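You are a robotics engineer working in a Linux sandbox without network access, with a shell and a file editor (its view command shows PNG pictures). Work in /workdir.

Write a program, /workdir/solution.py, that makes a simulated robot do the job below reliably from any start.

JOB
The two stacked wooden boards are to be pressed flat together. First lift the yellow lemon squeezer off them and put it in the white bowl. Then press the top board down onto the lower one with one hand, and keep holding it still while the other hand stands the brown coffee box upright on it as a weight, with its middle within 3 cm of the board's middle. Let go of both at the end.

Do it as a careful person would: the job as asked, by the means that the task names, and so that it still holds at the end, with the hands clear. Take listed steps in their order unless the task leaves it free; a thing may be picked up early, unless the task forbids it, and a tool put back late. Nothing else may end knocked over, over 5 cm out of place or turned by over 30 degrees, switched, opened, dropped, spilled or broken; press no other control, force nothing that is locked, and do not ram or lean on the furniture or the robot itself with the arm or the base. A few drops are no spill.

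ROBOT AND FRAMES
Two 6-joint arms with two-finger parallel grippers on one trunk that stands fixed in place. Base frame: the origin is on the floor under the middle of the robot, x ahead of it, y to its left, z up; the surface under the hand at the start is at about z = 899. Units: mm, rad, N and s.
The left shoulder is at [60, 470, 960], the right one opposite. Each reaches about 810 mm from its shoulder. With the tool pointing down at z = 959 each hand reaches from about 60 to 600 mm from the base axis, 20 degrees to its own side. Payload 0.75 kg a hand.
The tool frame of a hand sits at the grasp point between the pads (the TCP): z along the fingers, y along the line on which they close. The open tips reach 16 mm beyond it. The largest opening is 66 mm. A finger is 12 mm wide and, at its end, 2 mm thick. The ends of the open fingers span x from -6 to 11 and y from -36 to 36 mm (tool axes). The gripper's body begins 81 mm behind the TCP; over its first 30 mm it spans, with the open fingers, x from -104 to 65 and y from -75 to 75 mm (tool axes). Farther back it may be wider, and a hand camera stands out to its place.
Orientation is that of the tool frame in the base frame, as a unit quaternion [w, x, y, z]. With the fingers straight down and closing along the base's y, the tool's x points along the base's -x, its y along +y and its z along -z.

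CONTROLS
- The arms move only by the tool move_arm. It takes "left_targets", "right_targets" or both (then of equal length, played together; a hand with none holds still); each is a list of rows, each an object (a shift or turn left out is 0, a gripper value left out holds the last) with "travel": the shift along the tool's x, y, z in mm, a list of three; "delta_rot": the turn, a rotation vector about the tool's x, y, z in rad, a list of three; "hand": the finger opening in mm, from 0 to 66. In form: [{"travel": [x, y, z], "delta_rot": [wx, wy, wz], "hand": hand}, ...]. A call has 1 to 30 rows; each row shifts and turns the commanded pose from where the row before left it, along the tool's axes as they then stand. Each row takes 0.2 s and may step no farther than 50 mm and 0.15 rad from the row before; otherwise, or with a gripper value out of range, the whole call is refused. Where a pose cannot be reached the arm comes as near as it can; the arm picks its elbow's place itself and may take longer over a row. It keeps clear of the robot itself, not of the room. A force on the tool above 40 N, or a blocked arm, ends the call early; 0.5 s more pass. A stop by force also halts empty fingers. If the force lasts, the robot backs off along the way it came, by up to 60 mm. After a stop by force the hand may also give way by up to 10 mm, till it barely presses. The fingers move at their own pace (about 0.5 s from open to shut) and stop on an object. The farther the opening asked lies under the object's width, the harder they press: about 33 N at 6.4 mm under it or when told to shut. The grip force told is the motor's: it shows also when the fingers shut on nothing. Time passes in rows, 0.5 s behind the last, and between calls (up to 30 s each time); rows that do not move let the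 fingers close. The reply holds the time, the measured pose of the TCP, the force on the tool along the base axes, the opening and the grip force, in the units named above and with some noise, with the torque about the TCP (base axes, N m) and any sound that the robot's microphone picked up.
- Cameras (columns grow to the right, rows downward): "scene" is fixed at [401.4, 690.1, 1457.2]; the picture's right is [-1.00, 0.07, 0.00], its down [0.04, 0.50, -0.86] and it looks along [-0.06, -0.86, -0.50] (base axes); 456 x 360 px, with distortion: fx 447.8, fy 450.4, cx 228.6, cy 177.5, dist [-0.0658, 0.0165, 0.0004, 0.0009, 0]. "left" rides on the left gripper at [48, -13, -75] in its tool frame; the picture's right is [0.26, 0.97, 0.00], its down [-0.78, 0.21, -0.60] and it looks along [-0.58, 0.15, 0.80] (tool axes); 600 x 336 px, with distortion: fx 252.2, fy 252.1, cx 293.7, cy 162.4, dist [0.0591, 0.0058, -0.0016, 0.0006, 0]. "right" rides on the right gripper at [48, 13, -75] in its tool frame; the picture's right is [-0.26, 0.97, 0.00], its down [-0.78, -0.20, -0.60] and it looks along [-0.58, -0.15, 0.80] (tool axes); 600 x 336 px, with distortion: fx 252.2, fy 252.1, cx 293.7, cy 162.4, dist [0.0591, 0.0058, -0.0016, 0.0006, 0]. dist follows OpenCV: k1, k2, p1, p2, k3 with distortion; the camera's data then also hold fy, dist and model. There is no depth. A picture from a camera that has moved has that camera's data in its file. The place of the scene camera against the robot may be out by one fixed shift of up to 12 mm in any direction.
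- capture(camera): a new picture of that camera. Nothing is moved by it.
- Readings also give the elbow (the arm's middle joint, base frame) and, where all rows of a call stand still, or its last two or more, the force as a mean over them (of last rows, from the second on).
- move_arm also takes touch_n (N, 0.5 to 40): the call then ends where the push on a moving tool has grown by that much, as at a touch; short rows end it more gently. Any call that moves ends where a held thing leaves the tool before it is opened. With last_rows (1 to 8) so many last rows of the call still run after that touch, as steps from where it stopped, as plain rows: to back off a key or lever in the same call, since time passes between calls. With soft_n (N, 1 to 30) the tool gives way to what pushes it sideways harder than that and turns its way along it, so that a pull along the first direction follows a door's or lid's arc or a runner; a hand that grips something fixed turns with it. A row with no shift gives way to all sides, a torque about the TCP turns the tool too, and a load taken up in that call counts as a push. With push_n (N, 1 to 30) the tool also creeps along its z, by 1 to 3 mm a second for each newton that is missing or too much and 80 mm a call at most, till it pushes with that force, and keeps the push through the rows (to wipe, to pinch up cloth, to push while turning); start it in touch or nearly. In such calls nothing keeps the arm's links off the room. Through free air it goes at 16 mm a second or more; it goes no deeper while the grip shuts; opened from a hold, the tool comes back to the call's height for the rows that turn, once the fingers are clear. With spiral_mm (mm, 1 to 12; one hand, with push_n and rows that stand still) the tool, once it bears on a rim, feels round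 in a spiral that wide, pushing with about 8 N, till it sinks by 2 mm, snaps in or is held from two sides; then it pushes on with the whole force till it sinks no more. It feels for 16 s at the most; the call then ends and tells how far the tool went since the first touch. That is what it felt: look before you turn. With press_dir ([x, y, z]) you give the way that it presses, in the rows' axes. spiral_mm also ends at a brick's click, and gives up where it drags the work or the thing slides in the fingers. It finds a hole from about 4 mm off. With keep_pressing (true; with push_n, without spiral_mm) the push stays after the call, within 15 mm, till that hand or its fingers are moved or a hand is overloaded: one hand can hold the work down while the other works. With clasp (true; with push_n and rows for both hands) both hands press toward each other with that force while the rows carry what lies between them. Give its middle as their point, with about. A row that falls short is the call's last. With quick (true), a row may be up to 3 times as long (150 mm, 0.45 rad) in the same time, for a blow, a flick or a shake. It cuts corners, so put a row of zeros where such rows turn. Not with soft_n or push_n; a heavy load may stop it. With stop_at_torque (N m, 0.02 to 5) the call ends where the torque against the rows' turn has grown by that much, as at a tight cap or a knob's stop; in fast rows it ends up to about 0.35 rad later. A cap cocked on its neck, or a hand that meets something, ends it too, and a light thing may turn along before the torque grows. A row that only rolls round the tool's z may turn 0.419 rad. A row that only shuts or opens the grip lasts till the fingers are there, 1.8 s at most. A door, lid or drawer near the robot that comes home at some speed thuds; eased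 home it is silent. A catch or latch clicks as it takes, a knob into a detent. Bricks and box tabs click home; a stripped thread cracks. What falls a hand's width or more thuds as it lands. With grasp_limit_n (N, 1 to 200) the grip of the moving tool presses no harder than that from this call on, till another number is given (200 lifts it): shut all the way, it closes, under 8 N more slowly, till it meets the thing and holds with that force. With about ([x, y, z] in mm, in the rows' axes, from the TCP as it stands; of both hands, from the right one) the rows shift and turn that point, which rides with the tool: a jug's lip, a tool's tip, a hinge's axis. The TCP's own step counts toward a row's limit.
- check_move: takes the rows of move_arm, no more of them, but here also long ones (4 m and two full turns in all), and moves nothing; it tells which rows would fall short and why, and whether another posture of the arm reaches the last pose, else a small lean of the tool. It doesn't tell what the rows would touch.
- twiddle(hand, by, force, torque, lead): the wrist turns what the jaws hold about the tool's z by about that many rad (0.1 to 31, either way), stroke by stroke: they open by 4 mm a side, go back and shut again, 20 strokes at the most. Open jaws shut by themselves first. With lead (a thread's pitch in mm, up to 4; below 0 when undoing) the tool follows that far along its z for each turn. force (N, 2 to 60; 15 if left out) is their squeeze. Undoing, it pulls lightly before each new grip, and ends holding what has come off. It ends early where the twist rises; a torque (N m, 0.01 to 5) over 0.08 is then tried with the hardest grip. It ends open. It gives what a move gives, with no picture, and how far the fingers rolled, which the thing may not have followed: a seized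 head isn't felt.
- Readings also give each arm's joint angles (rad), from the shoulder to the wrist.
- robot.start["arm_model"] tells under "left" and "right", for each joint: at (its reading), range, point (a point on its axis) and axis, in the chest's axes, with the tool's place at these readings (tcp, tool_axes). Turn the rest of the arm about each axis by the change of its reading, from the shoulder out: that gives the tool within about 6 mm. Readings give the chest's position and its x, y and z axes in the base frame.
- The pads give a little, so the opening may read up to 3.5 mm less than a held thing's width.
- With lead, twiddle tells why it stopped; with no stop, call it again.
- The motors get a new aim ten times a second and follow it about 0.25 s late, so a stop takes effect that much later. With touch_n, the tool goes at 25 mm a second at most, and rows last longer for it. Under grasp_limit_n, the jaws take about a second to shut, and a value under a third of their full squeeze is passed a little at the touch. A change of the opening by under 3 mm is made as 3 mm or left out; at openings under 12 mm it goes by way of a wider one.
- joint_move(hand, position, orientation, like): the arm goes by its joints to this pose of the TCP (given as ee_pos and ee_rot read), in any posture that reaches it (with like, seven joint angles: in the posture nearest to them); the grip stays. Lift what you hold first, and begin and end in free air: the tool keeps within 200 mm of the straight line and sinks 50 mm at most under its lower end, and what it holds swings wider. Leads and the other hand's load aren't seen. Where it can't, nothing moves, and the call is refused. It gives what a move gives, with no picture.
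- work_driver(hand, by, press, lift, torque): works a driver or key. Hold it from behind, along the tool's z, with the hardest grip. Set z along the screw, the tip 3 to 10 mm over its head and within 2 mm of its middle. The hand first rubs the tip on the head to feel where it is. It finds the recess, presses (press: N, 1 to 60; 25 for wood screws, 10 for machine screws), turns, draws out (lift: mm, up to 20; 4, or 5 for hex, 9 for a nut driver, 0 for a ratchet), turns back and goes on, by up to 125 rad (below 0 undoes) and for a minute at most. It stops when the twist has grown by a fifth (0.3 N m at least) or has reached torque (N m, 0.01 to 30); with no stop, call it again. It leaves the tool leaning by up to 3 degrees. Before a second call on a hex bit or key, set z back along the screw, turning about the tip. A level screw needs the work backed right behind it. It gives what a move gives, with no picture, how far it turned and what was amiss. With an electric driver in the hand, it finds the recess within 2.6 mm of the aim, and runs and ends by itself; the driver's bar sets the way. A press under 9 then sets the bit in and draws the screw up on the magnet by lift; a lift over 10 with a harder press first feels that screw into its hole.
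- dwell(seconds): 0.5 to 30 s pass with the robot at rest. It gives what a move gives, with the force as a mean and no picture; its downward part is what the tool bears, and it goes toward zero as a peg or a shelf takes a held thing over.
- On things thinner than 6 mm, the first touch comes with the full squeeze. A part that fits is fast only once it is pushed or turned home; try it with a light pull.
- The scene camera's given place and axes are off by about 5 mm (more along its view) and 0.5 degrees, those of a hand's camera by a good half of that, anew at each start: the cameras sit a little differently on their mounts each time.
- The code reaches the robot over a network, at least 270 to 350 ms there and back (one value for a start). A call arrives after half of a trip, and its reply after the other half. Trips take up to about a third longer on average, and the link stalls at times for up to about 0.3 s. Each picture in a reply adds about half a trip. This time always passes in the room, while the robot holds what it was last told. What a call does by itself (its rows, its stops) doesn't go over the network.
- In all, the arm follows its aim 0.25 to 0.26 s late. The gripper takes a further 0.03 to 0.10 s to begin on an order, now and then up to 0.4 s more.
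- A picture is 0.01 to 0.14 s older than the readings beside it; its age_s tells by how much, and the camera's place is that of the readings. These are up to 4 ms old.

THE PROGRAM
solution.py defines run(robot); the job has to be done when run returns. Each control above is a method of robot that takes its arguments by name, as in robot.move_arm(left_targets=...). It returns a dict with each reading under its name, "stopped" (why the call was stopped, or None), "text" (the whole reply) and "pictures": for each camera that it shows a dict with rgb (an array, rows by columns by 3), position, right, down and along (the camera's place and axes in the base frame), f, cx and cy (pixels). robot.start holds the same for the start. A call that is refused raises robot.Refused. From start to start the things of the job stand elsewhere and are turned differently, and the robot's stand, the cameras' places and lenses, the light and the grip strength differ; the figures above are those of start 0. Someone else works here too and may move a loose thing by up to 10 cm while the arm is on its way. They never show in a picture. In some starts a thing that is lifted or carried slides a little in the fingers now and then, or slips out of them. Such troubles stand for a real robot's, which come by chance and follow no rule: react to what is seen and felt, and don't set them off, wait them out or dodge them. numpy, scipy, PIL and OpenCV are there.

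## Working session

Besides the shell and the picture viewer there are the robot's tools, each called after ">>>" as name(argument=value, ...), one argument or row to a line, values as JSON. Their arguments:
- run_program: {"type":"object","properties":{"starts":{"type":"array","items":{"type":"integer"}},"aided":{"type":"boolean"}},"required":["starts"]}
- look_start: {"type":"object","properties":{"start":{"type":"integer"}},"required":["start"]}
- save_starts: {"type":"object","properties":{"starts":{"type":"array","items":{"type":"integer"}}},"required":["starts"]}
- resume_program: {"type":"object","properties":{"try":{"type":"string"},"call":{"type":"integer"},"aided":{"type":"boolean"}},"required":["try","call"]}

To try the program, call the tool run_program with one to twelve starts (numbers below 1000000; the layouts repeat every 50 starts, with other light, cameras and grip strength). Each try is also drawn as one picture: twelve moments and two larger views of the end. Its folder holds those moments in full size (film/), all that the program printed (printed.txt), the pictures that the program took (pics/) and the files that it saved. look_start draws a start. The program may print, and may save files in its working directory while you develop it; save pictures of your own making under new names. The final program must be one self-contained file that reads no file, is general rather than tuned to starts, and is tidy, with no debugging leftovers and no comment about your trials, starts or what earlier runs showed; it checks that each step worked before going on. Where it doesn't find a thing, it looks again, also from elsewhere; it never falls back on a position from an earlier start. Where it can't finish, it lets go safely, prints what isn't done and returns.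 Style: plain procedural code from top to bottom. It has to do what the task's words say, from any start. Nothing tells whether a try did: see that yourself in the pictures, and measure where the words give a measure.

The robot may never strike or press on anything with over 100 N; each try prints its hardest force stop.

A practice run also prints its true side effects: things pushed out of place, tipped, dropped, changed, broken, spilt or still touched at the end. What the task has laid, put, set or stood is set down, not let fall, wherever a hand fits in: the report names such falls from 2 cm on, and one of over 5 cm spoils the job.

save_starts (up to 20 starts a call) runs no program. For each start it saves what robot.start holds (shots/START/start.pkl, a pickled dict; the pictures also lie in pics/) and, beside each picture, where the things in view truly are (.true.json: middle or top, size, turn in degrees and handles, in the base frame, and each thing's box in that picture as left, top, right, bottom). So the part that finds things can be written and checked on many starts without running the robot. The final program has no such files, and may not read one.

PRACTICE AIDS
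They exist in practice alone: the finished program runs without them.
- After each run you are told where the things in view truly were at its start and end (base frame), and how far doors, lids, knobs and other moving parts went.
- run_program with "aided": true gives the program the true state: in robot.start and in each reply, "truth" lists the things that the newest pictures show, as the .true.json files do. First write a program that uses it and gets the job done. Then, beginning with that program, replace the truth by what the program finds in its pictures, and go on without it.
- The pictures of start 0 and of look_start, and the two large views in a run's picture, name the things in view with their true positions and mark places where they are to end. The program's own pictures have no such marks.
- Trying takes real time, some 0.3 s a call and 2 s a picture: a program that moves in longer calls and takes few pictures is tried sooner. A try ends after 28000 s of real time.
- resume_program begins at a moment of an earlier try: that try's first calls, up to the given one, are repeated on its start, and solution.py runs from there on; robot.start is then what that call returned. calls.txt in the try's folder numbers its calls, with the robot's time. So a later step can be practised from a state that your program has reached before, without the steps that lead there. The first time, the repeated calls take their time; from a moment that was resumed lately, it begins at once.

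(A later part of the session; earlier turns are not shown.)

```bash
cd /workdir; for s in 7 10; do echo == $s; sed 's/cereal bowl.*//' runs/005_start$s/printed.txt | awk '/^lookbowl/{exit} {print}' | cut -c1-170; done; for s in 0 2 3 8 9 13; do echo == $s; sed 's/cereal bowl.*//' runs/005_start$s/printed.txt | awk '/^lookbowl/{exit} {print}' | grep -A1 -e ^shut -e '^lower' -e '^tilt' | grep -v -e '^--' -e look1| cut -c1-120; done
```

```text
== 7
park l t 2.7 None [252.0, 329.0, 1149.5] [ 2.  -1.  -0.5] F [8.5, -6.8, 8.5] w 66.0 0.1 
       lemon squeezer [440.0, -50.0, 942.0] 90.0 0       
tilt 20
look1 r t 5.5 None [341.2, -157.8, 1092.9] [ 1.8  3.4 -7.1] F [13.3, 15.8, 9.1] w 66.0 0.0 
       lemon squeezer [440.0, -50.0, 942.0] 90.0 0       
look2 r t 7.9 None [410.9, -84.7, 1008.4] [-3.1 -6.  10.8] F [-12.0, -13.7, -5.1] w 54.0 0.1 
look2 r t 8.9 None [415.6, -78.4, 996.3] [ 1.6  0.3 -1.3] F [-13.1, -15.0, -5.8] w 54.0 0.1 
       lemon squeezer [440.0, -50.0, 942.0] 90.0 0       
grasp r t 11.3 None [441.1, -48.7, 958.9] [1.1 1.3 8.9] F [-13.6, -15.8, 3.2] w 54.5 1.5 
grasp r t 12.3 None [442.6, -46.8, 958.3] [2.6 3.2 8.3] F [1.2, -0.1, 12.6] w 54.7 1.7 
grasp r t 13.3 None [442.6, -46.9, 957.5] [2.6 3.1 7.5] F [12.9, 13.3, 20.0] w 55.6 3.3 
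grasp r t 14.3 None [441.2, -48.2, 955.9] [1.2 1.8 5.9] F [9.1, 8.5, 17.8] w 56.6 5.7 
grasp r t 15.8 None [440.7, -48.9, 955.1] [0.7 1.1 5.1] F [5.8, 7.6, 20.2] w 56.7 5.5 
grasp r t 16.8 None [440.3, -49.3, 955.0] [0.3 0.7 5. ] F [14.8, 15.1, 25.2] w 56.8 6.5 
grasp r t 17.7 None [437.6, -51.9, 946.2] [-2.4 -1.9 -3.8] F [-5.6, -7.2, 14.2] w 54.6 1.8 
shut r t 18.9 None [437.3, -52.2, 946.2]  F [-6.7, -8.3, 14.5] w 53.9 14.8 
lift r t 21.1 None [436.2, -53.4, 976.5] [ -3.8  -3.4 -38.5] F [-13.7, -15.8, -6.8] w 53.6 14.7 
lift r t 22.7 None [439.5, -48.2, 994.2] [ -0.5   1.8 -20.8] F [-2.5, -1.2, -10.0] w 53.6 14.2 
lift r t 24.1 None [440.2, -48.7, 1016.8] [0.2 1.3 1.8] F [2.2, 3.4, -7.2] w 53.6 13.9 
       lemon squeezer [444.0, -40.0, 1012.0] 104.0 5       
over bowl r t 26.8 stopped in row 2 (right hand): the held thing left the tool; the commanded pose is now the measured one [442.3, -92.7, 1019.7] [ -8.7 149.3   9.7] F [-
over bowl r t 28.8 None [452.2, -239.3, 1003.7] [ 1.2  2.7 -6.3] F [16.6, 9.7, 4.7] w 0.0 8.1 
over bowl r t 29.8 None [450.0, -241.7, 1010.2] [-1.   0.3  0.2] F [15.1, 10.3, 3.4] w 0.0 7.4 
       lemon squeezer [499.0, -29.0, 942.0] -51.0 0       
open r t 31.6 None [450.2, -242.5, 1009.9]  F [15.0, 9.8, 3.0] w 66.0 0.3 
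tilt 23
look1 r t 33.8 None [390.2, -141.0, 1109.2] [-3.  -5.7  9.2] F [-14.0, -15.0, -11.7] w 66.0 0.1 
       lemon squeezer [499.0, -29.0, 942.0] -51.0 0       
look2 r t 36.4 None [467.6, -57.2, 996.7] [-2.7  0.6 -0.1] F [-13.5, -13.2, -2.7] w 53.9 0.0 
       lemon squeezer [499.0, -29.0, 942.0] -51.0 0       
grasp r t 39.0 None [499.4, -26.4, 950.0] [0.4 2.6 0. ] F [-20.9, -20.8, -6.3] w 54.1 0.6 
grasp r t 40.1 None [500.0, -26.3, 948.8] [ 1.   2.7 -1.2] F [2.5, 3.4, 4.1] w 53.9 0.0 
grasp r t 41.3 None [499.4, -27.1, 948.0] [ 0.4  1.9 -2. ] F [0.1, 1.1, 1.8] w 54.0 0.3 
grasp r t 42.3 None [498.9, -28.1, 947.9] [-0.1  0.9 -2.1] F [21.2, 22.3, 8.8] w 54.1 0.3 
grasp r t 43.3 None [498.1, -29.1, 947.9] [-0.9 -0.1 -2.1] F [20.2, 21.9, 8.4] w 54.2 1.0 
grasp r t 44.4 None [498.2, -29.9, 948.0] [-0.8 -0.9 -2. ] F [-4.9, -3.7, -2.6] w 54.2 1.1 
grasp r t 45.4 None [499.2, -31.7, 949.2] [ 0.2 -2.7 -0.8] F [1.5, 2.2, 1.0] w 53.9 0.2 
shut r t 47.5 None [499.7, -31.6, 949.8]  F [10.8, 10.7, 4.0] w 8.6 13.7 
lift r t 49.7 None [499.5, -32.1, 1022.8] [ 0.5 -3.1  7.8] F [-23.0, -23.4, -12.0] w 4.7 14.6 
lift r t 50.7 None [499.5, -28.3, 1015.9] [0.5 0.7 0.9] F [-19.6, -21.1, -9.0] w 4.7 13.4 
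       lemon squeezer [476.0, -10.0, 990.0] 5.0 26       
open r t 52.6 None [499.2, -27.7, 1015.9]  F [-19.9, -20.3, -9.1] w 65.8 0.2 
tilt 23
look1 r t 55.2 None [384.7, -122.4, 1087.5] [  4.1   4.2 -12.5] F [14.9, 15.0, 7.3] w 65.8 0.1 
       lemon squeezer [483.0, -17.0, 942.0] 2.0 0       
look2 r t 57.5 None [451.7, -50.4, 1015.7] [-3.6 -3.7 18.9] F [-0.6, -0.7, 3.7] w 54.2 0.1 
look2 r t 58.5 None [455.1, -47.1, 992.5] [-0.2 -0.4 -4.3] F [-13.9, -17.4, -5.1] w 54.2 0.1 
look2 r t 59.5 None [455.8, -45.8, 995.5] [ 0.5  0.9 -1.3] F [-16.2, -18.0, -7.8] w 54.2 0.1 
       lemon squeezer [483.0, -17.0, 942.0] 2.0 0       
grasp r t 62.6 None [484.5, -16.2, 954.9] [1.5 0.8 4.9] F [-16.0, -18.3, -3.3] w 53.2 17.6 
grasp r t 63.6 None [484.7, -15.8, 954.7] [1.7 1.2 4.7] F [10.4, 9.8, 12.6] w 53.2 18.0 
grasp r t 64.6 None [484.7, -15.7, 954.4] [1.7 1.3 4.4] F [17.0, 16.0, 17.6] w 53.1 17.2 
grasp r t 66.1 None [482.0, -17.6, 948.0] [-1.  -0.6 -2. ] F [-4.4, -5.8, 4.4] w 54.3 0.2 
grasp r t 67.2 None [481.3, -18.5, 947.7] [-1.7 -1.5 -2.3] F [-4.4, -5.2, 4.9] w 54.3 0.1 
grasp r t 68.1 None [482.2, -17.1, 948.3] [-0.8 -0.1 -1.7] F [-1.8, -2.9, 6.1] w 54.3 0.0 
shut r t 70.5 None [482.8, -15.3, 949.4]  F [4.8, 5.0, 9.0] w 6.2 17.2 
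lift r t 72.7 None [480.5, -18.3, 1007.5] [-2.5 -1.3 -7.5] F [-23.3, -23.7, -11.1] w 4.0 12.6 
lift r t 73.7 None [482.8, -16.3, 1014.0] [-0.2  0.7 -1. ] F [-3.4, -2.6, 0.8] w 4.0 12.4 
       lemon squeezer [458.0, 0.0, 994.0] 67.0 20       
open r t 75.5 None [484.3, -15.1, 1014.0]  F [9.4, 10.9, 8.1] w 65.9 0.1 
== 10
park l t 2.5 None [253.2, 329.3, 1149.5] [ 3.2 -0.7 -0.5] F [9.4, -8.1, 8.9] w 66.1 0.0 
       lemon squeezer [440.0, 50.0, 942.0] 90.0 0       
tilt 29
look1 r t 5.5 None [352.9, -67.9, 1090.2] [ 1.4  3.2 -9.8] F [15.1, 23.1, 12.3] w 66.1 0.1 
       lemon squeezer [440.0, 50.0, 942.0] 90.0 0       
look2 r t 8.2 None [410.7, 13.3, 1016.9] [-3.1 -0.9 21.9] F [2.5, 4.4, 7.5] w 54.0 0.1 
look2 r t 9.2 None [414.7, 14.1, 995.8] [ 0.9 -0.1  0.8] F [2.1, 4.7, 6.9] w 54.0 0.0 
       lemon squeezer [440.0, 50.0, 942.0] 90.0 0       
grasp r t 12.0 None [440.8, 50.5, 954.2] [0.8 0.5 4.2] F [-16.9, -21.4, 1.4] w 54.3 1.7 
grasp r t 13.2 None [441.1, 50.9, 954.0] [1.1 0.9 4. ] F [-13.7, -16.4, 3.1] w 54.3 0.9 
grasp r t 14.8 None [440.7, 50.6, 954.1] [0.7 0.6 4.1] F [-12.6, -15.2, 5.3] w 51.5 23.0 
grasp r t 16.0 None [441.0, 50.9, 954.2] [1.  0.9 4.2] F [-3.0, -4.2, 12.4] w 51.0 21.5 
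grasp r t 17.1 None [440.7, 49.3, 943.1] [ 0.7 -0.7 -6.9] F [10.6, 13.8, 14.0] w 55.2 11.6 
grasp r t 18.1 None [440.7, 49.1, 943.1] [ 0.7 -0.9 -6.9] F [11.9, 15.8, 11.1] w 55.2 10.6 
grasp r t 19.2 None [440.7, 49.0, 943.6] [ 0.7 -1.  -6.4] F [10.3, 13.4, 8.0] w 55.2 10.5 
shut r t 20.8 None [440.5, 49.1, 944.0]  F [16.1, 20.6, 10.5] w 55.2 16.4 
lift r t 23.4 None [438.2, 46.7, 1008.4] [-1.8 -3.3 -6.6] F [-19.0, -25.4, -10.5] w 55.2 16.7 
       lemon squeezer [450.0, 59.0, 1007.0] 93.0 2       
over bowl r t 26.4 None [463.8, -124.8, 997.0] [  0.8   7.2 -13. ] F [16.9, 16.0, 2.6] w 55.2 16.8 
over bowl r t 27.5 None [462.7, -133.3, 1010.2] [-0.3 -1.3  0.2] F [17.7, 13.6, 4.8] w 55.2 16.3 
       lemon squeezer [476.0, -127.0, 1007.0] 81.0 9       
in bowl r t 30.3 None [464.0, -135.2, 969.3] [ 1.  -3.2 19.3] F [3.3, 2.7, 5.9] w 55.2 16.1 
in bowl r t 31.6 None [464.4, -134.0, 949.3] [ 1.4 -2.  -0.7] F [-0.1, -0.9, 4.1] w 55.2 16.4 
lower r t 34.8 None [463.7, -132.4, 940.6]  F [2.9, 2.9, 8.2] w 54.9 16.3 
       lemon squeezer [477.0, -127.0, 937.0] 80.0 2       
open r t 36.5 None [463.6, -132.6, 938.6]  F [0.8, 0.9, 7.0] w 55.2 6.7 
up r t 38.7 None [456.5, -141.1, 1012.0] [ -1.2  -0.4 -26.6] F [-1.8, -1.2, -9.1] w 55.2 6.8 
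== 0
tilt 29
shut r t 20.1 None [439.8, 51.6, 950.0]  F [-6.1, -6.4, 0.5] w 36.8 12.1 
lift r t 22.3 None [440.6, 47.7, 1014.6] [ 0.6 -2.3 -0.4] F [-20.4, -26.1, -10.4] w 36.8 13.0 
lower r t 33.4 None [398.9, -132.0, 940.5]  F [0.3, 1.9, 7.4] w 33.8 13.4 
       lemon squeezer [399.0, -133.0, 928.0] 82.0 5       
== 2
tilt 29
shut r t 18.3 None [441.0, 52.9, 950.7]  F [3.1, 5.6, 5.2] w 37.0 14.3 
lift r t 20.6 None [438.4, 49.3, 1013.7] [-1.6 -0.7 -1.3] F [-16.6, -25.7, -9.4] w 37.0 13.9 
lower r t 31.8 None [408.8, -143.8, 935.7]  F [-0.4, 1.2, 6.6] w 37.0 13.7 
       lemon squeezer [408.0, -148.0, 928.0] 79.0 5       
== 3
tilt 38
shut r t 24.3 None [488.7, 49.1, 948.2]  F [-4.0, -5.3, -0.1] w 37.5 12.8 
lift r t 26.5 None [488.9, 48.5, 1017.8] [-1.1 -1.5  2.8] F [-21.2, -24.6, -9.7] w 37.8 13.1 
lower r t 38.0 None [475.4, -121.3, 933.8]  F [3.2, 1.0, 9.1] w 37.2 15.8 
       lemon squeezer [474.0, -126.0, 928.0] 79.0 5       
== 8
tilt 38
tilt 23
shut r t 22.5 None [452.4, 15.6, 949.1]  F [-13.1, -15.1, 0.1] w 35.6 13.2 
lift r t 24.7 None [452.0, 15.0, 1014.7] [ 0.   1.  -0.3] F [-17.5, -21.9, -8.8] w 35.6 13.3 
lower r t 36.2 None [505.2, -136.1, 933.8]  F [-0.6, -0.5, 6.9] w 35.6 13.0 
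       lemon squeezer [502.0, -136.0, 926.0] 76.0 2       
== 9
tilt 27
shut r t 22.2 None [489.2, -1.7, 944.2]  F [-5.0, -4.7, 1.3] w 35.3 12.5 
lift r t 24.6 None [490.0, -0.3, 1017.3] [ 0.  -0.3  2.3] F [-22.4, -26.4, -11.4] w 35.3 12.7 
lower r t 37.7 None [510.8, -198.9, 934.7]  F [7.1, 3.6, 10.6] w 35.1 12.6 
       lemon squeezer [507.0, -195.0, 929.0] 73.0 1       
== 13
tilt 20
shut r t 17.4 None [441.1, -50.1, 948.9]  F [8.7, 9.0, 7.3] w 37.4 12.8 
lift r t 19.7 None [438.6, -51.5, 996.7] [ -1.4  -1.5 -18.3] F [-4.4, -4.8, -9.0] w 37.4 13.4 
lower r t 34.1 None [481.0, -243.5, 937.4]  F [-4.1, -2.9, 3.4] w 34.6 15.2 
       lemon squeezer [481.0, -244.0, 926.0] 72.0 1       
```

```bash
cd /workdir && ls -R . | head -100 && cat dev/aided2.py
```

```text
.:
dev
pics
runs
shots
solution.py
start0

./dev:
aided1.py
aided2.py
clear.py
grid.py
kin.py
lag.py
lib0.py
ov.py
ov2.py
s1.png
s2.png
s3.png
s4.png
s5.png
sheet.py
t.png

./pics:

./runs:
002_start1
003_start1
004_start1
005_start0
005_start10
005_start13
005_start2
005_start3
005_start7
005_start8
005_start9

./runs/002_start1:
calls.txt
film
film.png
log.pkl
pics
printed.txt
solution.py

./runs/002_start1/film:
00_0s.png
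01_4s.png
02_4s.png
03_10s.png
04_10s.png
05_16s.png
06_16s.png
07_22s.png
08_22s.png
09_23s.png
10_23s.png
11_25s.png

./runs/002_start1/pics:
000_left.json
000_left.png
000_right.json
000_right.png
000_scene.json
000_scene.png
002_scene.json
002_scene.png
014_right.json
014_right.png
018_scene.json
018_scene.png

./runs/003_start1:
calls.txt
film
film.png
log.pkl
pics
printed.txt
solution.py

./runs/003_start1/film:
00_0s.png
01_6s.png
02_6s.png
03_11s.png
04_17s.png
05_23s.png
06_23s.png
07_32s.png
08_39s.png
09_44s.png
10_44s.png
11_44s.png
import numpy as np, pickle
from scipy.spatial.transform import Rotation as Rot
LOG=[];S={}
UP=np.array([0,0,1.])
SH={'left':np.array([60,470,960.]),'right':np.array([60,-470,960.])}
def pose(h):
    r=S['r'];q=r[h+'_ee_rot']; return np.array(r[h+'_ee_pos'],float), Rot.from_quat([q[1],q[2],q[3],q[0]]).as_matrix()
def tool(head,tilt,roll=0):
    return Rot.from_euler('ZY',[head,-tilt],degrees=True).as_matrix()@np.diag([-1.,1,-1])@Rot.from_euler('z',roll,degrees=True).as_matrix()
def heading(h,p): return np.degrees(np.arctan2(p[1]-SH[h][1],p[0]-SH[h][0]))
def tilt_for(h,p,hd,least,reach=572):
    for t in range(least,70):
        if np.linalg.norm(p-200*tool(hd,t)[:,2]-SH[h])<reach: break
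    return t
def note(tag,h,r,p=None):
    S['r']=r;LOG.append((tag,r))
    print(tag,h[0],'t',r['t'],r['stopped'],r[h+'_ee_pos'],'' if p is None else np.round(pose(h)[0]-p,1),'F',r[h+'_wrist_force'],'w',r[h+'_gripper_width'],r[h+'_grip_force'], r.get('sound',''))
def move(robot,h,p,R,tag,step=25,hand=None,**k):
    p0,R0=pose(h);rv=Rot.from_matrix(R0.T@R).as_rotvec()
    n=int(min(30,max(1,np.ceil(np.linalg.norm(p-p0)/step),np.ceil(np.linalg.norm(rv)/0.12))))
    rows=[]
    for i in range(n):
        Ri=R0@Rot.from_rotvec(rv*i/n).as_matrix()
        rows.append({'travel':(Ri.T@(p-p0)/n).tolist(),'delta_rot':(rv/n).tolist()})
        if hand is not None: rows[-1]['hand']=hand
    r=robot.move_arm(**{h+'_targets':rows},**k);note(tag,h,r,p);return r
def settle(robot,h,p,R,tag,tol=2,tries=7,**k):
    for i in range(tries):
        move(robot,h,p,R,tag,**k)
        if np.linalg.norm(pose(h)[0]-p)<tol: break
def grip(robot,h,w,tag,**k):
    r=robot.move_arm(**{h+'_targets':[{'hand':w}]},**k);note(tag,h,r)
def cap(robot,c,tag):
    r=robot.capture(camera=c);LOG.append(('cap '+tag,r))
    for t in r.get('truth',[]):
        if t['name'] in('lemon squeezer','ground coffee box','cereal bowl'): print('      ',t['name'],t['centre'],t['yaw'],t['tilt'],end='')
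    print()
    return r
def truth(name):
    return np.array([t for g,r in LOG for t in r.get('truth',[]) if t['name']==name][-1]['centre'])
def run(robot):
    try: job(robot)
    finally: pickle.dump(LOG,open('log.pkl','wb'))

def thing(name):
    return [t for g,r in LOG for t in r.get('truth',[]) if t['name']==name][-1]
def push(robot,h,n,rows,tag,**k):
    r=robot.move_arm(**{h+'_targets':[{}]*rows},push_n=n,press_dir=(pose(h)[1].T@-UP).tolist(),**k);note(tag,h,r);return r
def job(robot):
    S['r']=robot.start;LOG.append(('start',robot.start))
    move(robot,'left',np.array([250,330,1150.]),tool(-50,5),'park')
    cap(robot,'scene','park')
    for attempt in range(3):
        sq=truth('lemon squeezer')
        g=sq+8*UP;hd=heading('right',g);t=tilt_for('right',g,hd,20);R=tool(hd,t);print('tilt',t)
        u=np.array([np.cos(np.radians(hd)),np.sin(np.radians(hd)),0])
        p=g-150*u+150*UP
        move(robot,'right',p,tool(hd,tilt_for('right',p,hd,10)),'look1');cap(robot,'right','sq1')
        settle(robot,'right',g-40*R[:,2]-25*u+10*UP,R,'look2',hand=54,tol=3);cap(robot,'right','sq2')
        if np.linalg.norm(truth('lemon squeezer')-sq)>4: continue
        settle(robot,'right',g,R,'grasp',step=10)
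        grip(robot,'right',0,'shut',grasp_limit_n=15)
        settle(robot,'right',np.r_[g[:2],1015],R,'lift',tol=8,step=10);cap(robot,'right','sqlift')
        if S['r']['right_gripper_width']<10: grip(robot,'right',66,'open');continue
        for i in range(2):
            bowl=truth('cereal bowl');hb=heading('right',bowl);R=tool(hb,max(t-12,18))
            b=np.array([bowl[0],bowl[1],1010.])
            settle(robot,'right',b,R,'over bowl',tol=4);cap(robot,'right','overbowl')
            if np.linalg.norm(truth('cereal bowl')-bowl)<4: break
        if S['r']['right_gripper_width']<10: grip(robot,'right',66,'open');continue
        b[2]=950;settle(robot,'right',b,R,'in bowl',tol=4,step=10)
        push(robot,'right',3,12,'lower');cap(robot,'scene','lowered')
        grip(robot,'right',54,'open')
        p=pose('right')[0];move(robot,'right',p+100*UP-10*u,R,'up',step=15)
        break
    bowl=truth('cereal bowl');u=np.array([np.cos(np.radians(hb)),np.sin(np.radians(hb)),0])
    move(robot,'right',np.r_[bowl[:2],1060]-80*u,tool(hb,10),'lookbowl',hand=66);cap(robot,'right','bowl')
    bd=truth('wooden board')
    tip=np.array([bd[0]-78,bd[1]-56,924.]);R=tool(8,40,-90)
    p=tip-16*R[:,2]+3*UP
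    move(robot,'right',p+130*UP-[30,0,0],tool(30,20),'lookboard');cap(robot,'right','board1')
    move(robot,'right',p+90*UP-[30,0,0],R,'over press');cap(robot,'right','board2')
    settle(robot,'right',p+15*UP,R,'near press',hand=0,tol=4,step=15)
    push(robot,'right',12,15,'press',keep_pressing=True)
    cap(robot,'scene','press')
    p=np.array([bd[0]-50,bd[1]+170,1120]);hd=heading('left',bd)-15
    move(robot,'left',p,tool(hd,tilt_for('left',p,hd,10)),'lookboard');cap(robot,'left','board3')
    for attempt in range(3):
        bx=truth('ground coffee box');hd=(thing('ground coffee box')['yaw']+180)%180-180
        u=np.array([np.cos(np.radians(hd)),np.sin(np.radians(hd)),0])
        g=bx+42*UP;R=tool(hd,45)
        p=g-120*u+110*UP
        move(robot,'left',p,tool(hd,tilt_for('left',p,hd,15)),'look1');cap(robot,'left','box1')
        settle(robot,'left',g-80*R[:,2],R,'look2',tol=3);cap(robot,'left','box2')
        if np.linalg.norm(truth('ground coffee box')-bx)>4: continue
        settle(robot,'left',g,R,'grasp',step=10)
        grip(robot,'left',0,'shut',grasp_limit_n=20)
        settle(robot,'left',np.r_[g[:2],1060],R,'lift',tol=6,step=10);cap(robot,'left','boxlift')
        if S['r']['left_gripper_width']<10: grip(robot,'left',66,'open');continue
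        p=np.array([bd[0],bd[1],1012+24+20.])
        for hd in range(-90,-40,2):
            R=tool(hd,45)
            if np.linalg.norm(p-200*R[:,2]-SH['left'])<572: break
        print('heading',hd)
        settle(robot,'left',p,R,'over board',tol=4,step=15);cap(robot,'scene','overboard')
        if S['r']['left_gripper_width']<10: grip(robot,'left',66,'open');continue
        push(robot,'left',4,12,'lower');cap(robot,'left','boxdown')
        print(S['r']['right_ee_pos'],S['r']['right_wrist_force'])
        grip(robot,'left',66,'open')
        move(robot,'left',pose('left')[0]-110*R[:,2],R,'back',step=12)
        u=np.array([np.cos(np.radians(hd)),np.sin(np.radians(hd)),0])
        p=np.r_[bd[:2],1130]-170*u
        move(robot,'left',p,tool(hd,tilt_for('left',p,hd,15)),'check');cap(robot,'left','check')
        break
    print(S['r']['right_ee_pos'],S['r']['right_wrist_force'])
    p,R=pose('right');move(robot,'right',p-60*R[:,2]+50*UP,R,'back',step=12);cap(robot,'scene','end')
```

```bash
cd /workdir && cat dev/ov.py dev/grid.py dev/kin.py dev/clear.py && cat shots/0/pics/*scene*.true.json | head -120
```

```text
import numpy as np,cv2,pickle,sys,itertools
sys.path.insert(0,'/workdir/dev')
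from grid import grid
from scipy.spatial.transform import Rotation as Rot
def project(pic,P,R=None,c=None):
    R=np.array([pic['right'],pic['down'],pic['along']]) if R is None else R
    c=pic['position'] if c is None else c
    q=(np.asarray(P,float)-c)@R.T
    x=q[...,0]/q[...,2];y=q[...,1]/q[...,2];k1,k2,p1,p2,k3=pic['dist'];r=x*x+y*y
    g=1+k1*r+k2*r*r
    return np.stack([pic['f']*(x*g+2*p1*x*y+p2*(r+2*x*x))+pic['cx'],pic['fy']*(y*g+p1*(r+2*y*y)+2*p2*x*y)+pic['cy']],-1),q[...,2]
def cuboid(c,s,yaw):
    V=np.array(list(itertools.product((-.5,.5),repeat=3)))
    E=[(a,b) for a in range(8) for b in range(a) if np.abs(V[a]-V[b]).sum()==1]
    V=Rot.from_euler('z',yaw,degrees=True).apply(V*s)+c
    return np.vstack([np.linspace(V[a],V[b],40) for a,b in E])
def ring(c,r,z):
    a=np.linspace(0,2*np.pi,60);return np.c_[c[0]+r*np.cos(a),c[1]+r*np.sin(a),a*0+z]
def draw(pic,truth,R=None,c=None,s=1):
    im=cv2.resize(pic['rgb'][:,:,::-1].copy(),None,fx=s,fy=s,interpolation=cv2.INTER_CUBIC);P=[]
    for t in truth:
        if t['name'] in('wooden board','ground coffee box'): P.append(cuboid(t['centre'],t['size'],t['yaw']))
        if t['name']=='cereal bowl': P.append(ring(t['centre'],69,959))
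        if t['name']=='lemon squeezer': P+= [ring(t['centre'],42,t['centre'][2]-2),ring(t['centre'],3,t['centre'][2]+18)]
    uv,z=project(pic,np.vstack(P),R,c)
    for (u,v),zz in zip((uv+.5)*s-.5,z):
        if zz>10 and abs(u)<3000 and abs(v)<3000: cv2.circle(im,(int(round(u)),int(round(v))),0 if s==1 else 1,(255,0,0),-1)
    return im
if __name__=='__main__':
    L=pickle.load(open(sys.argv[1]+'/log.pkl','rb'))
    ims=[draw(p,r['truth']) for t,r in L for c,p in r['pictures'].items()]
    grid([ims[i] for i in map(int,sys.argv[2:])],'dev/t.png',3)
import sys,cv2,numpy as np,os
def grid(files,out,cols=3,w=600,h=336):
    ims=[]
    for f in files:
        im=cv2.imread(f) if isinstance(f,str) else f
        s=min(w/im.shape[1],h/im.shape[0]); im=cv2.resize(im,None,fx=s,fy=s,interpolation=cv2.INTER_CUBIC if s>1 else cv2.INTER_AREA)
        c=np.zeros((h,w,3),np.uint8); c[:im.shape[0],:im.shape[1]]=im[:h,:w]
        if isinstance(f,str): cv2.putText(c,os.path.basename(f)[:-4],(5,h-8),0,0.6,(0,255,0),2)
        ims.append(c)
    while len(ims)%cols: ims.append(np.zeros((h,w,3),np.uint8))
    cv2.imwrite(out,np.vstack([np.hstack(ims[i:i+cols]) for i in range(0,len(ims),cols)]))
if __name__=='__main__':
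    grid(sys.argv[3:],sys.argv[1],int(sys.argv[2]))
import numpy as np,pickle
from scipy.spatial.transform import Rotation as Rot
from scipy.optimize import least_squares
ST=pickle.load(open('/workdir/shots/0/start.pkl','rb'))
def fk(h,q,M=None,pts=False):
    m=(M or ST['arm_model'])[h]
    R=np.eye(3);t=np.zeros(3);P=[]
    for i in range(7):
        a=np.array(m['axis'][i]);p=np.array(m['point'][i])
        P.append(R@p+t+[0,0,960])
        if not a.any(): continue
        Ri=Rot.from_rotvec(a/np.linalg.norm(a)*(q[i]-m['at'][i])).as_matrix()
        t=t+R@(p-Ri@p);R=R@Ri
    out=(R@np.array(m['tcp'])+t+[0,0,960], R@np.array(m['tool_axes']).T)
    return (out,P) if pts else out
def ik(h,p,R,q0=None):
    m=ST['arm_model'][h];q0=np.array(m['at'] if q0 is None else q0)
    idx=[0,1,3,4,5,6];rg=np.array(m['range'])[idx]
    def f(x):
        q=q0.copy();q[idx]=x;pp,RR=fk(h,q)
        return np.r_[pp-p,200*Rot.from_matrix(RR@R.T).as_rotvec()]
    s=least_squares(f,np.clip(q0[idx],rg[:,0]+1e-3,rg[:,1]-1e-3),bounds=(rg[:,0],rg[:,1]))
    q=q0.copy();q[idx]=s.x;return q,np.linalg.norm(s.fun)
def tool(head,tilt,roll=0):
    return Rot.from_euler('z',head,degrees=True).as_matrix()@Rot.from_euler('y',-tilt,degrees=True).as_matrix()@np.diag([-1.,1,-1])@Rot.from_euler('z',roll,degrees=True).as_matrix()
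if __name__=='__main__':
    np.set_printoptions(precision=2,suppress=True)
    print(tool(0,30)[:,2])
    for q4 in [0.035,0.2,0.4,0.6,0.8,1.0,1.5,2,2.5]:
        q=list(ST['arm_model']['right']['at']);q[3]=q4
        print(q4,np.linalg.norm(fk('right',q,pts=True)[1][5]-[60,-470,960]))
    for p in [(490,50,945),(440,50,945),(490,0,945),(440,-50,945),(464,20,945)]:
        hd=np.degrees(np.arctan2(p[1]+470,p[0]-60))
        for t in (20,30,35,40,45):
            R=tool(hd,t);q,e=ik('right',np.array(p),R)
            print(p,round(hd),t,q,round(e,1),round(np.linalg.norm(np.array(p)-200*R[:,2]-[60,-470,960])))
    print('left')
    for p,hd in [((564,205,1015),-90),((315,330,1015),-90),((315,234,1015),-90),((321,122,1015),-90),((440,-50,1040),-65),((490,0,1040),-65),((490,-50,1040),-65),((440,50,1040),-65)]:
        for t in (30,45,60):
            R=tool(hd,t);q,e=ik('left',np.array(p),R)
            print(p,round(hd),t,q,round(e,1),round(np.linalg.norm(np.array(p)-200*R[:,2]-[60,470,960])))
from kin import *
import itertools
from scipy.spatial import cKDTree
def blk(x,y,z,n=6): return np.array(list(itertools.product(np.linspace(*x,n),np.linspace(*y,2*n),np.linspace(*z,n))))
def gripper(w,side):
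    P=[]
    for s in(-1,1):
        for f in np.linspace(0,1,12):
            P.append(blk((-6-22*f,11+28*f),(s*w/2,s*(w/2+2+40*f)),(16-97*f,16-97*f),3))
    P+=[blk((-35,40),(-75,75),(-81,-125)),blk((-104,-40),(-24,24),(-81,-145)),blk((-30,30),(-32,32),(-125,-230)),blk((35,65),(side*13-13,side*13+13),(-65,-95),3)]
    return np.vstack(P)
def place(P,p,R): return P@R.T+p
GL=gripper(66,-1);GR=gripper(0,1)
def gap(rp,rR,lp,lR,hd):
    box=blk((-42.5,42.5),(-25,25),(-112,28))@Rot.from_euler('z',hd,degrees=True).as_matrix().T
    T=cKDTree(place(GR,rp,rR))
    return min(T.query(place(GL,lp+[0,0,dz],lR))[0].min() for dz in(0,20,40)),min(T.query(box+lp+[0,0,dz])[0].min() for dz in(0,30))
print('seen',gap(np.array([365,-45,942.]),tool(35,25),np.array([449,6,1067.]),tool(-68,45),-68))
c=np.array([440,0,924.])
for off,hd,t,roll in itertools.product([(-78,-58)],[10,25,40],[30,38,45],[0,-45,-90]):
    R=tool(hd,t,roll);p=c+[*off,3]-16*R[:,2]
    G=place(GR,p,R);low=G[GR[:,2]<-60]
    bw=min(np.hypot(np.maximum(np.hypot(G[:,0]-440-bx,G[:,1]+by)-70,0),np.maximum(G[:,2]-959,0)).min() for bx in(-70,-30,10) for by in(172,))
    q,e=ik('right',p+[50,50,0],R)
    print(off,hd,t,roll,[np.round(gap(p,R,c+[0,0,112],tool(lh,50),lh)) for lh in(-90,-75)],'low',round(low[:,2].min()),'bowl',round(bw),round(np.linalg.norm(p+[50,50,0]-200*R[:,2]-[60,-470,960])),np.round(q,1))
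{"time_s": 0.0, "things": [{"name": "lemon squeezer", "centre": [440.0, 50.0, 942.0], "size": [84.0, 84.0, 36.0], "yaw": 90.0, "tilt": 0, "foot_top_z": [924.0, 960.0], "box": [159, 233, 207, 266]}, {"name": "cereal bowl", "centre": [397.0, -131.0, 930.0], "size": [140.0, 136.0, 59.0], "yaw": 2.0, "tilt": 0, "foot_top_z": [900.0, 959.0], "box": [172, 167, 238, 216]}, {"name": "wooden board", "centre": [440.0, 50.0, 918.0], "size": [200.0, 160.0, 12.0], "yaw": 180.0, "tilt": 0, "foot_top_z": [912.0, 924.0], "box": [122, 225, 243, 292]}, {"name": "ground coffee box", "centre": [315.0, 234.0, 970.0], "size": [85.0, 50.0, 140.0], "yaw": 90.0, "tilt": 0, "foot_top_z": [900.0, 1040.0], "box": [246, 251, 295, 364]}, {"name": "wooden board", "centre": [440.0, 50.0, 906.0], "size": [200.0, 160.0, 12.0], "yaw": 180.0, "tilt": 0, "foot_top_z": [900.0, 912.0], "box": [123, 286, 243, 298]}, {"name": "kitchen timer dial", "centre": [388.0, -280.0, 932.0], "handles": [[388.0, -280.0, 940.0]], "moves": "turns", "axis": [0.0, 0.0, -1.0], "pivot": [388.0, -280.0, 925.0], "now": 0.0, "shut_open": [0.0, 327.0], "box": [197, 154, 219, 168]}, {"name": "kitchen timer", "centre": [388.0, -280.0, 912.0], "size": [83.0, 83.0, 24.0], "yaw": -90.0, "tilt": 0, "foot_top_z": [900.0, 924.0], "box": [191, 158, 225, 171]}, {"name": "bread roll", "centre": [468.0, 380.0, 923.0], "corners": [[424.0, 367.0, 916.0], [479.0, 337.0, 918.0], [512.0, 392.0, 917.0], [460.0, 423.0, 915.0]], "top_z": 954.0}, {"name": "red mug", "centre": [650.0, -179.0, 946.0], "size": [117.0, 78.0, 92.0], "yaw": -85.0, "tilt": 0, "foot_top_z": [900.0, 992.0], "handles": [[654.0, -230.0, 952.0]], "box": [65, 157, 109, 213]}, {"name": "dinner plate", "centre": [688.0, 200.0, 912.0], "size": [240.0, 240.0, 24.0], "yaw": -93.0, "tilt":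 0, "foot_top_z": [900.0, 924.0], "box": [-4, 271, 99, 363]}, {"name": "cloth drawer", "centre": [512.0, 205.0, 737.0], "handles": [[284.0, 205.0, 787.0]], "moves": "slides", "axis": [-1.0, 0.0, 0.0], "now": -0.0, "shut_open": [0.0, 408.0]}, {"name": "egg", "centre": [361.0, 560.0, 924.0], "size": [43.0, 43.0, 57.0], "yaw": -121.0, "tilt": 98, "foot_top_z": [894.0, 954.0]}]}
```

```bash
cd /workdir && ls runs/005_start0/pics | grep png | tr '\n' ' ' && python3 dev/grid.py dev/s1.png 3 $(ls runs/005_start0/pics/*.png | head -12) && python3 dev/grid.py dev/s2.png 3 $(ls runs/005_start0/pics/*.png | tail -n +13)
```

```text
000_left.png 000_right.png 000_scene.png 002_scene.png 004_right.png 013_right.png 020_right.png 024_right.png 029_scene.png 034_right.png 036_right.png 039_right.png 044_scene.png 046_left.png 049_left.png 052_left.png 060_left.png 070_scene.png 072_left.png 077_left.png 080_scene.png 
```

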